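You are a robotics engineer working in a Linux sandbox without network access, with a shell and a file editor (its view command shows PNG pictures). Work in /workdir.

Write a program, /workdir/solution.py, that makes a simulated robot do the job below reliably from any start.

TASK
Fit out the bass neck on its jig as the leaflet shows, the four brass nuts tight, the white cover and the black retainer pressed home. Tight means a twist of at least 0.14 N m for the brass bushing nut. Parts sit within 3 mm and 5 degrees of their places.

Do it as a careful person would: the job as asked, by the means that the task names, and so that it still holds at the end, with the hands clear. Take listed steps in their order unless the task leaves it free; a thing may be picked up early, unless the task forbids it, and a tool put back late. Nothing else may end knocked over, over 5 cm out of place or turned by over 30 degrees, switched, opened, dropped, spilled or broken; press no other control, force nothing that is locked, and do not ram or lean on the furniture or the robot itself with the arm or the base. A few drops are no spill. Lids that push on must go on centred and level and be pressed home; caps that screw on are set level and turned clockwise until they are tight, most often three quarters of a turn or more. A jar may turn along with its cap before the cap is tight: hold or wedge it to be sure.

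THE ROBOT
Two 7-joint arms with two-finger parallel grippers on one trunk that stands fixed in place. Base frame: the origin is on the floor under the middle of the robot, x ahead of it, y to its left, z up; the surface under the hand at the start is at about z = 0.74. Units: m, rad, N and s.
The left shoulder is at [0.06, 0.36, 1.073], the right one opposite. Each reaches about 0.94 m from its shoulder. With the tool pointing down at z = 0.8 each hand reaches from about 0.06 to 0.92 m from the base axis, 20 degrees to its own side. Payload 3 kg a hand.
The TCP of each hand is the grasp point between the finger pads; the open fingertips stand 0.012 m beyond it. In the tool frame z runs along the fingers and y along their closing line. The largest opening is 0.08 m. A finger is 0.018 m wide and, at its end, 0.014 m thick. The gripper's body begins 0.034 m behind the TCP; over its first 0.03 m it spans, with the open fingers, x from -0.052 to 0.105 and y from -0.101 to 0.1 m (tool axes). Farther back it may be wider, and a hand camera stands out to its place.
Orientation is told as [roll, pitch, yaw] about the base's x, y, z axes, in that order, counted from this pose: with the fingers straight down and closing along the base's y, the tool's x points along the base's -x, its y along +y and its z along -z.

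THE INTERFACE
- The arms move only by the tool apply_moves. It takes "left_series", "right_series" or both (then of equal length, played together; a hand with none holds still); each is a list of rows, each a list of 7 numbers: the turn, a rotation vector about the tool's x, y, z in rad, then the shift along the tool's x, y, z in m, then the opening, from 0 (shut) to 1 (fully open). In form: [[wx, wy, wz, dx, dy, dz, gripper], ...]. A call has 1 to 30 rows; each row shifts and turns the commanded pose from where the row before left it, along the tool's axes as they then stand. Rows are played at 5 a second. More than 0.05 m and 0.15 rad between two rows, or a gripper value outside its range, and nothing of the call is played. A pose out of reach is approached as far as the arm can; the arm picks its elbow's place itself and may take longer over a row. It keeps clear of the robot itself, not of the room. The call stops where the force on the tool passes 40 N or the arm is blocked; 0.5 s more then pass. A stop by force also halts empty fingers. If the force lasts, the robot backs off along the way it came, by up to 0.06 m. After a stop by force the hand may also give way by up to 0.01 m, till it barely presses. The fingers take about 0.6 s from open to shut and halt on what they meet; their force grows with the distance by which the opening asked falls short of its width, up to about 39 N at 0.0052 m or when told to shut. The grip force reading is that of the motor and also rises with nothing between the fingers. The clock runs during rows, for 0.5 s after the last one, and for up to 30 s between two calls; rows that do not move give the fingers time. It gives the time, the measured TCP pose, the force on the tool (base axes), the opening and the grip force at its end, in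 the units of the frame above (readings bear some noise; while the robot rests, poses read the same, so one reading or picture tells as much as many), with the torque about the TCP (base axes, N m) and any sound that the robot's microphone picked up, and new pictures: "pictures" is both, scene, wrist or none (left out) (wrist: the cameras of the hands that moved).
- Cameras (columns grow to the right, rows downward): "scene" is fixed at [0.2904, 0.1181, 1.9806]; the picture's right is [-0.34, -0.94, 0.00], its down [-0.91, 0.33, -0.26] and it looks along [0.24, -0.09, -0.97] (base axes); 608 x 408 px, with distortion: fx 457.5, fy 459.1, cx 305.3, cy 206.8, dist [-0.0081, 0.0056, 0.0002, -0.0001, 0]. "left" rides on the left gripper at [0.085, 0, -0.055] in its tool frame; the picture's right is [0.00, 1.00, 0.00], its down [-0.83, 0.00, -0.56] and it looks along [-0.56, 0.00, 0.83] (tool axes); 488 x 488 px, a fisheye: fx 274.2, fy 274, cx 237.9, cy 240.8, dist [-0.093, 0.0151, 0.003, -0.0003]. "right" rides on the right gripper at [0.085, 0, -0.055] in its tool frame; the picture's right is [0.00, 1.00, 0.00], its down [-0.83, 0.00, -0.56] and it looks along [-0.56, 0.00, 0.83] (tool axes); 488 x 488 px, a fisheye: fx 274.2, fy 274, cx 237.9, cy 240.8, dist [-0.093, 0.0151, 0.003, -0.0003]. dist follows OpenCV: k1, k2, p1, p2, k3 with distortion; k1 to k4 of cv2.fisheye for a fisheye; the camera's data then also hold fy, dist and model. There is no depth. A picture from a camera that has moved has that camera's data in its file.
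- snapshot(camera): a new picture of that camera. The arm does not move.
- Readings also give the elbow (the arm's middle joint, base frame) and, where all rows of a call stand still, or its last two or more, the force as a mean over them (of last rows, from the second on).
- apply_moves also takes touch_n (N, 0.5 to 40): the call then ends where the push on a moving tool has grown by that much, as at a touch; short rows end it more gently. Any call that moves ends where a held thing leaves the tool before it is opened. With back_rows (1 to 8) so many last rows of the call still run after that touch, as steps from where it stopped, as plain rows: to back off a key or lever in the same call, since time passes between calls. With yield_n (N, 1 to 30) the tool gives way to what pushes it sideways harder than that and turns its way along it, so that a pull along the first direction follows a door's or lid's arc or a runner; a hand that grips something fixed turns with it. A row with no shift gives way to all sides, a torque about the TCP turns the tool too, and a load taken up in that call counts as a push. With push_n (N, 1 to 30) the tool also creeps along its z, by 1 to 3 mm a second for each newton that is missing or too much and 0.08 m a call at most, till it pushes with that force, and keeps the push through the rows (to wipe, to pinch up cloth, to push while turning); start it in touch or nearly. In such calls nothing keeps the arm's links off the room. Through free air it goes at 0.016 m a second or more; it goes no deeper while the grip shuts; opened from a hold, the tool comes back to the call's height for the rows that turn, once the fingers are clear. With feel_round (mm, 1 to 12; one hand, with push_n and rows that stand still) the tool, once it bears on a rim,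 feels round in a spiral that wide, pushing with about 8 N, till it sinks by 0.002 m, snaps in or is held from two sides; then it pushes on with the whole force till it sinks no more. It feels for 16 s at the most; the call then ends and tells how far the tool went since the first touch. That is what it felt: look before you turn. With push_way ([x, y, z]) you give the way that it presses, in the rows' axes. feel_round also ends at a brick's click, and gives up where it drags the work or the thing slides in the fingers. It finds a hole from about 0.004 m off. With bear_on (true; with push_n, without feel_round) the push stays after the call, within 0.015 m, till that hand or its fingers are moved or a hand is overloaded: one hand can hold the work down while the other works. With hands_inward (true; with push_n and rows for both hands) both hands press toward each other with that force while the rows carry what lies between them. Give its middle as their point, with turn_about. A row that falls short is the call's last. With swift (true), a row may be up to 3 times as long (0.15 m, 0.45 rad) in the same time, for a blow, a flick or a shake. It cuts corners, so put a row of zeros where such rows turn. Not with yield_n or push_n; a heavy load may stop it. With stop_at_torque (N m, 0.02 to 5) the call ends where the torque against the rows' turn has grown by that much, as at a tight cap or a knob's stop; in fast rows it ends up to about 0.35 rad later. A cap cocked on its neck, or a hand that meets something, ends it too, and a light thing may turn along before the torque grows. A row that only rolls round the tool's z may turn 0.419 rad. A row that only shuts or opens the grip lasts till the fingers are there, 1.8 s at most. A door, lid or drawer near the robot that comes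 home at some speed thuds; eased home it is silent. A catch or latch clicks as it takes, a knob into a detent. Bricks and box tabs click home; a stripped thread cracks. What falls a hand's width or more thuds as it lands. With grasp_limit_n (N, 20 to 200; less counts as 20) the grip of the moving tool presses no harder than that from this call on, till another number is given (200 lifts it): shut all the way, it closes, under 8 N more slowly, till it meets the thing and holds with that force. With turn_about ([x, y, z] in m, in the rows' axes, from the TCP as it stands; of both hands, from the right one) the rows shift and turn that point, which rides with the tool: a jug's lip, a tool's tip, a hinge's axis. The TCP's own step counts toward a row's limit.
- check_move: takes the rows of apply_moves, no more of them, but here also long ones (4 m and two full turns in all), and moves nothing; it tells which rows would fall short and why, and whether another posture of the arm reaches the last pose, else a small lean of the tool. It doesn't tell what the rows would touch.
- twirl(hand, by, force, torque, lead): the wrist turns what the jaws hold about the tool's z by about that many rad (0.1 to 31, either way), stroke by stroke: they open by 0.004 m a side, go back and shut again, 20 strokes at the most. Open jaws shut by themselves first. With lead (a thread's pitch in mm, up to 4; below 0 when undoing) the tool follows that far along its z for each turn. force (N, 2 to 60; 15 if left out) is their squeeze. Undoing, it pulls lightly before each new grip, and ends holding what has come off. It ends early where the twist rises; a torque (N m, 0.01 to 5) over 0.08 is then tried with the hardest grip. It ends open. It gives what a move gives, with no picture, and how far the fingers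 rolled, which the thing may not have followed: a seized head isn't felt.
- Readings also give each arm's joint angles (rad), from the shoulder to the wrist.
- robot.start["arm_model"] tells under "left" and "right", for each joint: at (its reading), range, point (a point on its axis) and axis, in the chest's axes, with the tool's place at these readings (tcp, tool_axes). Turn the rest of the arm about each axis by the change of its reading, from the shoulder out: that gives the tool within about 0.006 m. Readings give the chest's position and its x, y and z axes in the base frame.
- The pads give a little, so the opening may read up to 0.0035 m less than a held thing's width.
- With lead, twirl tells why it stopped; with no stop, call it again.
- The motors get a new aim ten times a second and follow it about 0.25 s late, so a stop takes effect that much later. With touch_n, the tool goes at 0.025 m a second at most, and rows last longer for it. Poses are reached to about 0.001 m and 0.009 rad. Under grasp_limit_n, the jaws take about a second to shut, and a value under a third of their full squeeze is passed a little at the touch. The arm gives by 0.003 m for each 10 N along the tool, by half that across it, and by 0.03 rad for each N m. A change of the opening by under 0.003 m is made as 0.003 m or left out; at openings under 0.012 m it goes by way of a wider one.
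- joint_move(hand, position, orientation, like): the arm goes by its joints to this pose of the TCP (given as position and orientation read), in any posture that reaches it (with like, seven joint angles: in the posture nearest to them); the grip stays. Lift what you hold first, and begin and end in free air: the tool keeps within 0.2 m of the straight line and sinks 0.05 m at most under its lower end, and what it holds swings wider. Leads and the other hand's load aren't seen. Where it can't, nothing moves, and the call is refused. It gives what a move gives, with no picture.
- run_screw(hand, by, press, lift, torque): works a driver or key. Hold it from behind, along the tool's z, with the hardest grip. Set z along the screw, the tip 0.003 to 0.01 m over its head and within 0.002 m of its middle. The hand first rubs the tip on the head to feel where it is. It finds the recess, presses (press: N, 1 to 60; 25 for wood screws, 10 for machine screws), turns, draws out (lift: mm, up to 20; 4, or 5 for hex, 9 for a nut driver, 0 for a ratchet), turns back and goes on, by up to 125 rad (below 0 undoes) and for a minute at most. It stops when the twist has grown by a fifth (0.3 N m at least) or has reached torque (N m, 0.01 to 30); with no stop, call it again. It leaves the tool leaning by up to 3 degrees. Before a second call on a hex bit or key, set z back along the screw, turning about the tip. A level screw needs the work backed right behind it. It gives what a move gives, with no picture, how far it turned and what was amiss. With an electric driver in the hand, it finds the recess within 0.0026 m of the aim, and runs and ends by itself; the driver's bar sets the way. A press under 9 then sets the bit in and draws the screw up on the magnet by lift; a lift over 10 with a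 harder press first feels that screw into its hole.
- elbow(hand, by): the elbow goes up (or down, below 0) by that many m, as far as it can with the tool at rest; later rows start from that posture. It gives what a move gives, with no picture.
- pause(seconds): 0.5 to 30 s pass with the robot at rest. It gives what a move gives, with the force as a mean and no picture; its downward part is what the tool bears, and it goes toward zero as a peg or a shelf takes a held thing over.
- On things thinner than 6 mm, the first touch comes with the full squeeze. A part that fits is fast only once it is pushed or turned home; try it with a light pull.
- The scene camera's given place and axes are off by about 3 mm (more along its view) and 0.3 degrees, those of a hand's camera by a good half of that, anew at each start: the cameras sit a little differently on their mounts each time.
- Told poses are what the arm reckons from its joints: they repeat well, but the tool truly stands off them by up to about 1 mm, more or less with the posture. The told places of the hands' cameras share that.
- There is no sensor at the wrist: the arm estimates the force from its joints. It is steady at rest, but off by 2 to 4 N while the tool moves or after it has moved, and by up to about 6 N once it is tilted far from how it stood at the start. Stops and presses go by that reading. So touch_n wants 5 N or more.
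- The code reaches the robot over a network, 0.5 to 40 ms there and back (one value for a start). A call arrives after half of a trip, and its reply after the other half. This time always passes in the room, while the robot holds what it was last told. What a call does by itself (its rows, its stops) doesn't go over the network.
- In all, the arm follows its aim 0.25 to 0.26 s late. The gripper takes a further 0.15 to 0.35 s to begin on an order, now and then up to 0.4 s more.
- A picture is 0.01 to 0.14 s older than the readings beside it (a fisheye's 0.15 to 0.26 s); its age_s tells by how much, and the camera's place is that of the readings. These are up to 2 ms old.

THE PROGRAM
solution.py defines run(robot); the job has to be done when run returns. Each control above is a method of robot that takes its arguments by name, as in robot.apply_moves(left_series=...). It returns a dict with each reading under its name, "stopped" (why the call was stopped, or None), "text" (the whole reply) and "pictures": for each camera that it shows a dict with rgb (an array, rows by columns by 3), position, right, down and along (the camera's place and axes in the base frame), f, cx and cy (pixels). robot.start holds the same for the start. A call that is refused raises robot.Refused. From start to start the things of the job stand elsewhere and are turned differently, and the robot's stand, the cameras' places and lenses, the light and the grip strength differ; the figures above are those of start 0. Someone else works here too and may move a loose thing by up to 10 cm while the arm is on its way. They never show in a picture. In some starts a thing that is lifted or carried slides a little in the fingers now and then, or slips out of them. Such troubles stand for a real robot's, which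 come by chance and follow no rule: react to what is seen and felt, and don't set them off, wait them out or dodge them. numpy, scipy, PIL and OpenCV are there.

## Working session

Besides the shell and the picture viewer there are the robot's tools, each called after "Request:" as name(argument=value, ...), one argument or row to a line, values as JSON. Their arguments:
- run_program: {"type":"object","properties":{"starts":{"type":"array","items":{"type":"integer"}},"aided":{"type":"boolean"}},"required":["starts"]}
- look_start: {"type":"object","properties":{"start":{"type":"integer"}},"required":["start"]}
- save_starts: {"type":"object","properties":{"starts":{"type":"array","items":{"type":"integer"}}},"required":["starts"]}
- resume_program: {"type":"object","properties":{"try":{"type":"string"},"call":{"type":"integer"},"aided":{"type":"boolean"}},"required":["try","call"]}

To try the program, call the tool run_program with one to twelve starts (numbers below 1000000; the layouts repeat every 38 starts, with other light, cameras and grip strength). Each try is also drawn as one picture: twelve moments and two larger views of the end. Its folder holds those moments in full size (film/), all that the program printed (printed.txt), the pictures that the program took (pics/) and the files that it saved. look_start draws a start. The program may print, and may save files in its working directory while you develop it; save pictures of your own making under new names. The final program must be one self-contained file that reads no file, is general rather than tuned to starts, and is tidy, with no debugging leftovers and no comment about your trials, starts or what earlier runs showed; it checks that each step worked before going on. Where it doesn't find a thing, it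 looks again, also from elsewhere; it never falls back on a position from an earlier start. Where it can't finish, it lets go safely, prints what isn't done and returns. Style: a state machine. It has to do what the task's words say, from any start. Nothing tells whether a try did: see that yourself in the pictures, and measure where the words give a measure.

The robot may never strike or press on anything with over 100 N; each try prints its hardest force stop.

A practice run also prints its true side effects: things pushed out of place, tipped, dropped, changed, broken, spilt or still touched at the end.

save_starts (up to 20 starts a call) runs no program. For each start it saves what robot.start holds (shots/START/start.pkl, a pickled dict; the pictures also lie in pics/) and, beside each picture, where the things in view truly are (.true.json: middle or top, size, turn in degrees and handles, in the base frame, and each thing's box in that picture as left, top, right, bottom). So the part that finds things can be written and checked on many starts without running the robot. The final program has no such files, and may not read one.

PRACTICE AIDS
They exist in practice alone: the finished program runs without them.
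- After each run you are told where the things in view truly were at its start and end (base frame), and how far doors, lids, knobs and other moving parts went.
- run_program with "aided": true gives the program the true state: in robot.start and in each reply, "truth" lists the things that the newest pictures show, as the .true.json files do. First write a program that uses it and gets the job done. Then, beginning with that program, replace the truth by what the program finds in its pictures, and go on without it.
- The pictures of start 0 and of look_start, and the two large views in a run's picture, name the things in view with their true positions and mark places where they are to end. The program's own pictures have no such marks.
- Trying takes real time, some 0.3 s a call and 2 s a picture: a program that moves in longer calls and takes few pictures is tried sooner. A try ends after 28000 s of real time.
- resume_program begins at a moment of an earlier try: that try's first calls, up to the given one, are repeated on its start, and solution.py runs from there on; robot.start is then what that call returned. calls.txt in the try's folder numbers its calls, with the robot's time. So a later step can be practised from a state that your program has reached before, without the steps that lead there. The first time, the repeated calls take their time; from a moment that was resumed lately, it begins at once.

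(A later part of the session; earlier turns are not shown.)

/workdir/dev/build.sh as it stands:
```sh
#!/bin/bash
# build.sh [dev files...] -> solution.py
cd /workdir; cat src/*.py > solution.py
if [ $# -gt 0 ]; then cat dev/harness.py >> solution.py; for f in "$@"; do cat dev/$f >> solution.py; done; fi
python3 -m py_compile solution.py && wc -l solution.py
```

Request:
run_program(
  starts=[208,207],
  aided=true,
)

```text
start 208: the program ran to its end; ended at 636 s after 312 calls; force stops 0; side effects: none; picture: runs/036_start208/film.png
truly, at the start (base frame, m): machine head middle [0.421, -0.236, 0.767], turned 173.0 degrees; machine head middle [0.552, -0.101, 0.767], turned -7.0 degrees; machine head middle [0.467, -0.123, 0.767], turned -60.0 degrees; machine head middle [0.607, -0.337, 0.767], turned -134.0 degrees; bass neck middle [0.482, 0.398, 0.753], turned -91.0 degrees; headstock washer middle [0.656, -0.097, 0.757], turned -82.0 degrees; headstock washer middle [0.664, -0.148, 0.757], turned -82.0 degrees; headstock washer middle [0.671, -0.2, 0.757], turned -82.0 degrees; headstock washer middle [0.678, -0.251, 0.757], turned -82.0 degrees; bone string nut middle [0.673, -0.302, 0.75], turned -151.0 degrees; brass bushing nut middle [0.559, 0.066, 0.744], turned 79.0 degrees; brass bushing nut middle [0.573, 0.163, 0.744], turned 110.0 degrees; brass bushing nut middle [0.554, -0.2, 0.744], turned 159.0 degrees; brass bushing nut middle [0.76, 0.122, 0.744], turned -163.0 degrees; truss rod cover middle [0.473, -0.029, 0.745], turned -174.0 degrees; round string retainer middle [0.719, -0.101, 0.758], turned 101.0 degrees
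truly, at the end (base frame, m): machine head middle [0.711, 0.105, 0.797], turned -90.0 degrees; machine head middle [0.711, 0.04, 0.797], turned -90.0 degrees; machine head middle [0.618, 0.105, 0.797], turned 90.0 degrees; machine head middle [0.618, 0.04, 0.797], turned 90.0 degrees; bass neck middle [0.664, 0.366, 0.797], turned -90.0 degrees; headstock washer middle [0.64, 0.04, 0.8], turned -38.0 degrees; headstock washer middle [0.688, 0.04, 0.8], turned -37.0 degrees; headstock washer middle [0.64, 0.105, 0.8], turned -7.0 degrees; headstock washer middle [0.688, 0.105, 0.8], turned -83.0 degrees; bone string nut middle [0.673, -0.302, 0.75], turned -151.0 degrees; brass bushing nut middle [0.559, 0.066, 0.744], turned 79.0 degrees; brass bushing nut middle [0.573, 0.163, 0.744], turned 110.0 degrees; brass bushing nut middle [0.689, 0.04, 0.81], turned 165.0 degrees; brass bushing nut middle [0.485, -0.247, 0.744], turned 120.0 degrees; truss rod cover middle [0.473, -0.029, 0.745], turned -174.0 degrees; round string retainer middle [0.719, -0.101, 0.758], turned 101.0 degrees
test drop of washer width 0.0155 real 660
WASHERS: the washer has slipped out of the fingers
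still_holds False False 0.0286
test drop of brass nut width 0.0086 real 1001
NUTS: the brass nut has slipped out of the fingers
still_holds False False 0.0248
cap
Not done: nuts, bone nut, retainer, cover

start 207: the program ran to its end; ended at 589 s after 304 calls; force stops 0; side effects: none; picture: runs/036_start207/film.png
truly, at the start (base frame, m): machine head middle [0.345, -0.424, 0.767], turned 179.0 degrees; machine head middle [0.436, -0.069, 0.767], turned 116.0 degrees; machine head middle [0.383, -0.226, 0.767], turned 178.0 degrees; machine head middle [0.433, -0.398, 0.767], turned -142.0 degrees; bass neck middle [0.376, 0.35, 0.753], turned -88.0 degrees; headstock washer middle [0.525, -0.127, 0.757], turned -90.0 degrees; headstock washer middle [0.525, -0.179, 0.757], turned -90.0 degrees; headstock washer middle [0.525, -0.231, 0.757], turned -90.0 degrees; headstock washer middle [0.525, -0.283, 0.757], turned -90.0 degrees; bone string nut middle [0.617, -0.232, 0.754], turned 83.0 degrees; brass bushing nut middle [0.612, -0.415, 0.744], turned 4.0 degrees; brass bushing nut middle [0.702, -0.192, 0.744], turned 3.0 degrees; brass bushing nut middle [0.492, 0.101, 0.744], turned -38.0 degrees; brass bushing nut middle [0.695, -0.102, 0.744], turned 154.0 degrees; truss rod cover middle [0.673, 0.023, 0.745], turned -34.0 degrees; round string retainer middle [0.417, -0.307, 0.75], turned -63.0 degrees
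truly, at the end (base frame, m): machine head middle [0.612, 0.055, 0.797], turned -90.0 degrees; machine head middle [0.518, 0.055, 0.797], turned 90.0 degrees; machine head middle [0.612, -0.01, 0.797], turned -90.0 degrees; machine head middle [0.518, -0.01, 0.797], turned 90.0 degrees; bass neck middle [0.564, 0.316, 0.797], turned -90.0 degrees; headstock washer middle [0.59, -0.011, 0.8], turned -38.0 degrees; headstock washer middle [0.541, -0.011, 0.8], turned -51.0 degrees; headstock washer middle [0.541, 0.054, 0.8], turned -15.0 degrees; headstock washer middle [0.589, 0.055, 0.8], turned -33.0 degrees; bone string nut middle [0.617, -0.232, 0.754], turned 83.0 degrees; brass bushing nut middle [0.612, -0.415, 0.744], turned 4.0 degrees; brass bushing nut middle [0.702, -0.192, 0.744], turned 3.0 degrees; brass bushing nut middle [0.372, -0.135, 0.744], turned -120.0 degrees; brass bushing nut middle [0.589, -0.01, 0.81], turned -135.0 degrees; truss rod cover middle [0.342, -0.075, 0.745], turned -89.0 degrees; round string retainer middle [0.417, -0.307, 0.75], turned -63.0 degrees
CLEAR: the cover is not where it was
test drop of washer width 0.0155 real 759
WASHERS: the washer has slipped out of the fingers
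still_holds False False 0.0284
test drop of brass nut width 0.0092 real 1006
NUTS: the brass nut has slipped out of the fingers
still_holds False False 0.025
cap
Not done: nuts, bone nut, retainer, cover
```

```bash
cd /workdir; dev/build.sh; cmp solution.py /tmp/solution_036_final.py && echo same_as_final; grep -nE "truth|test drop|_T0|open\(|pickle|imwrite|import time|\.save\(" solution.py | head; python3 -c "import solution; print(solution.run)"; grep -n "^import\|^from" solution.py; tail -25 solution.py; tail -12 runs/036_start208/calls.txt | cut -c1-200
```

```text
2639 solution.py
same_as_final
<function run at 0x7f88bf0589a0>
6:import collections
7:import contextlib
8:import copy
9:import enum
10:import functools
11:import itertools
12:import math
14:import cv2
15:import numpy as np
16:from scipy import ndimage, optimize, spatial
17:from scipy.spatial.transform import Rotation
        for hand in fitter.rig.hands:
            if hand.aim[2, 3] < 0.9:
                hand.go(shifted(hand.aim, UP * 40 * MM), 0.08)

    def finish(self):
        """Takes the hands clear and tells what is not done."""
        fitter = self.fitter
        try:
            self.free_hands()
            for hand in fitter.rig.hands if self.bench else ():
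                fitter.park(hand)
        except self.mishaps as trouble:
            print(f"Clearing the hands: {trouble}")
        if self.state is State.DONE:
            print("The neck is fitted out.")
        else:
            steps = [state.name.lower().replace("_", " ") for state in self.undone()]
            print("Not done:", ", ".join(steps) or "the last inspection")


def run(robot):
    job = Job(robot)
    while job.state not in (State.DONE, State.STUCK):
        job.step()
    job.finish()
301 609.2 s apply_moves
302 610.0 s apply_moves
303 614.3 s apply_moves
304 615.0 s apply_moves
305 620.5 s apply_moves
306 621.2 s apply_moves
307 626.2 s apply_moves
308 626.9 s apply_moves
309 630.0 s apply_moves
310 630.8 s apply_moves
311 632.1 s apply_moves
312 635.7 s apply_moves
```

View /workdir/runs/036_start208/film.png

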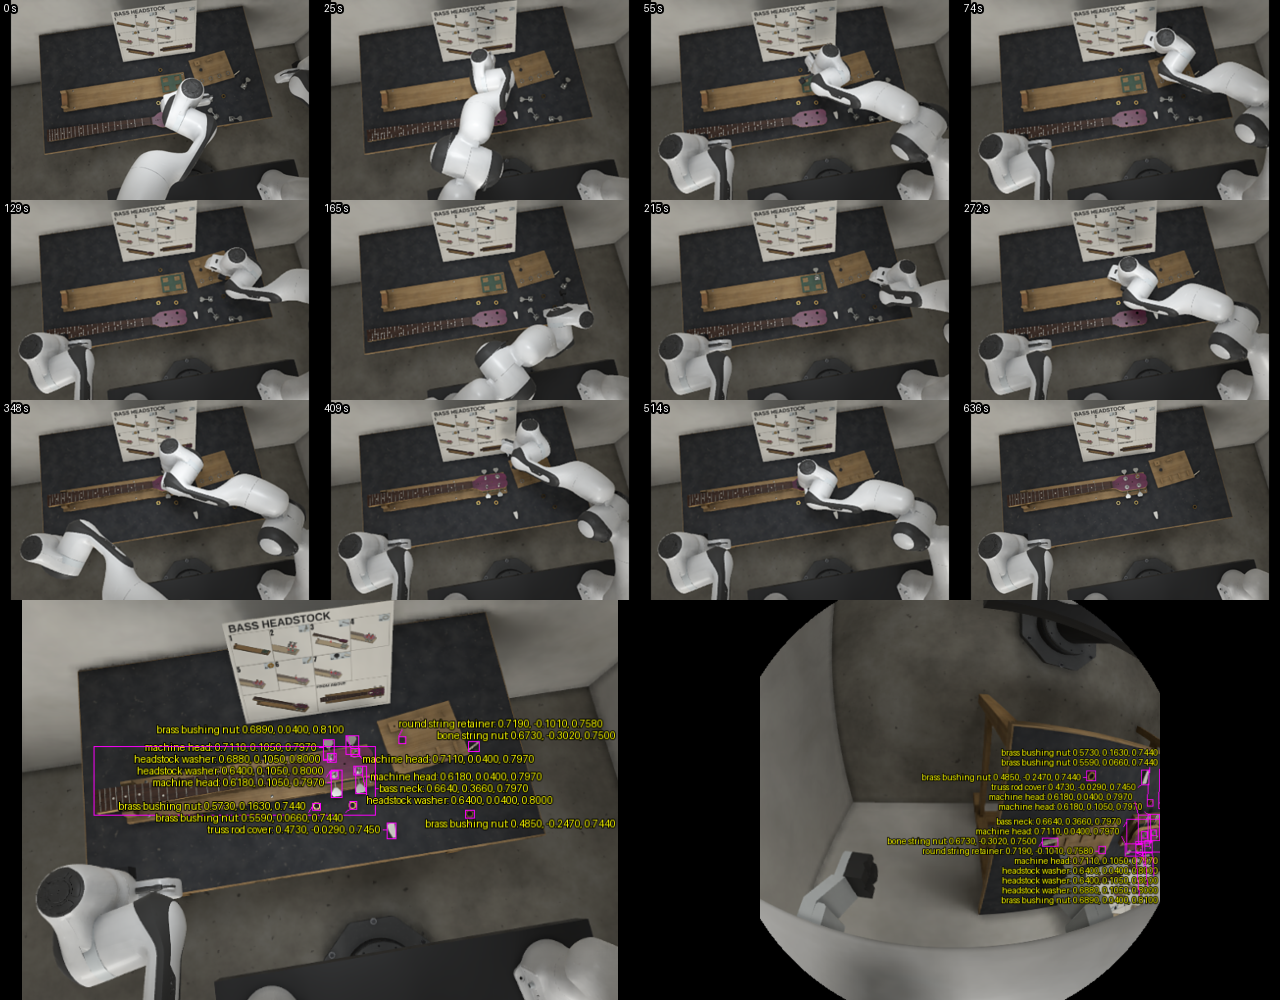

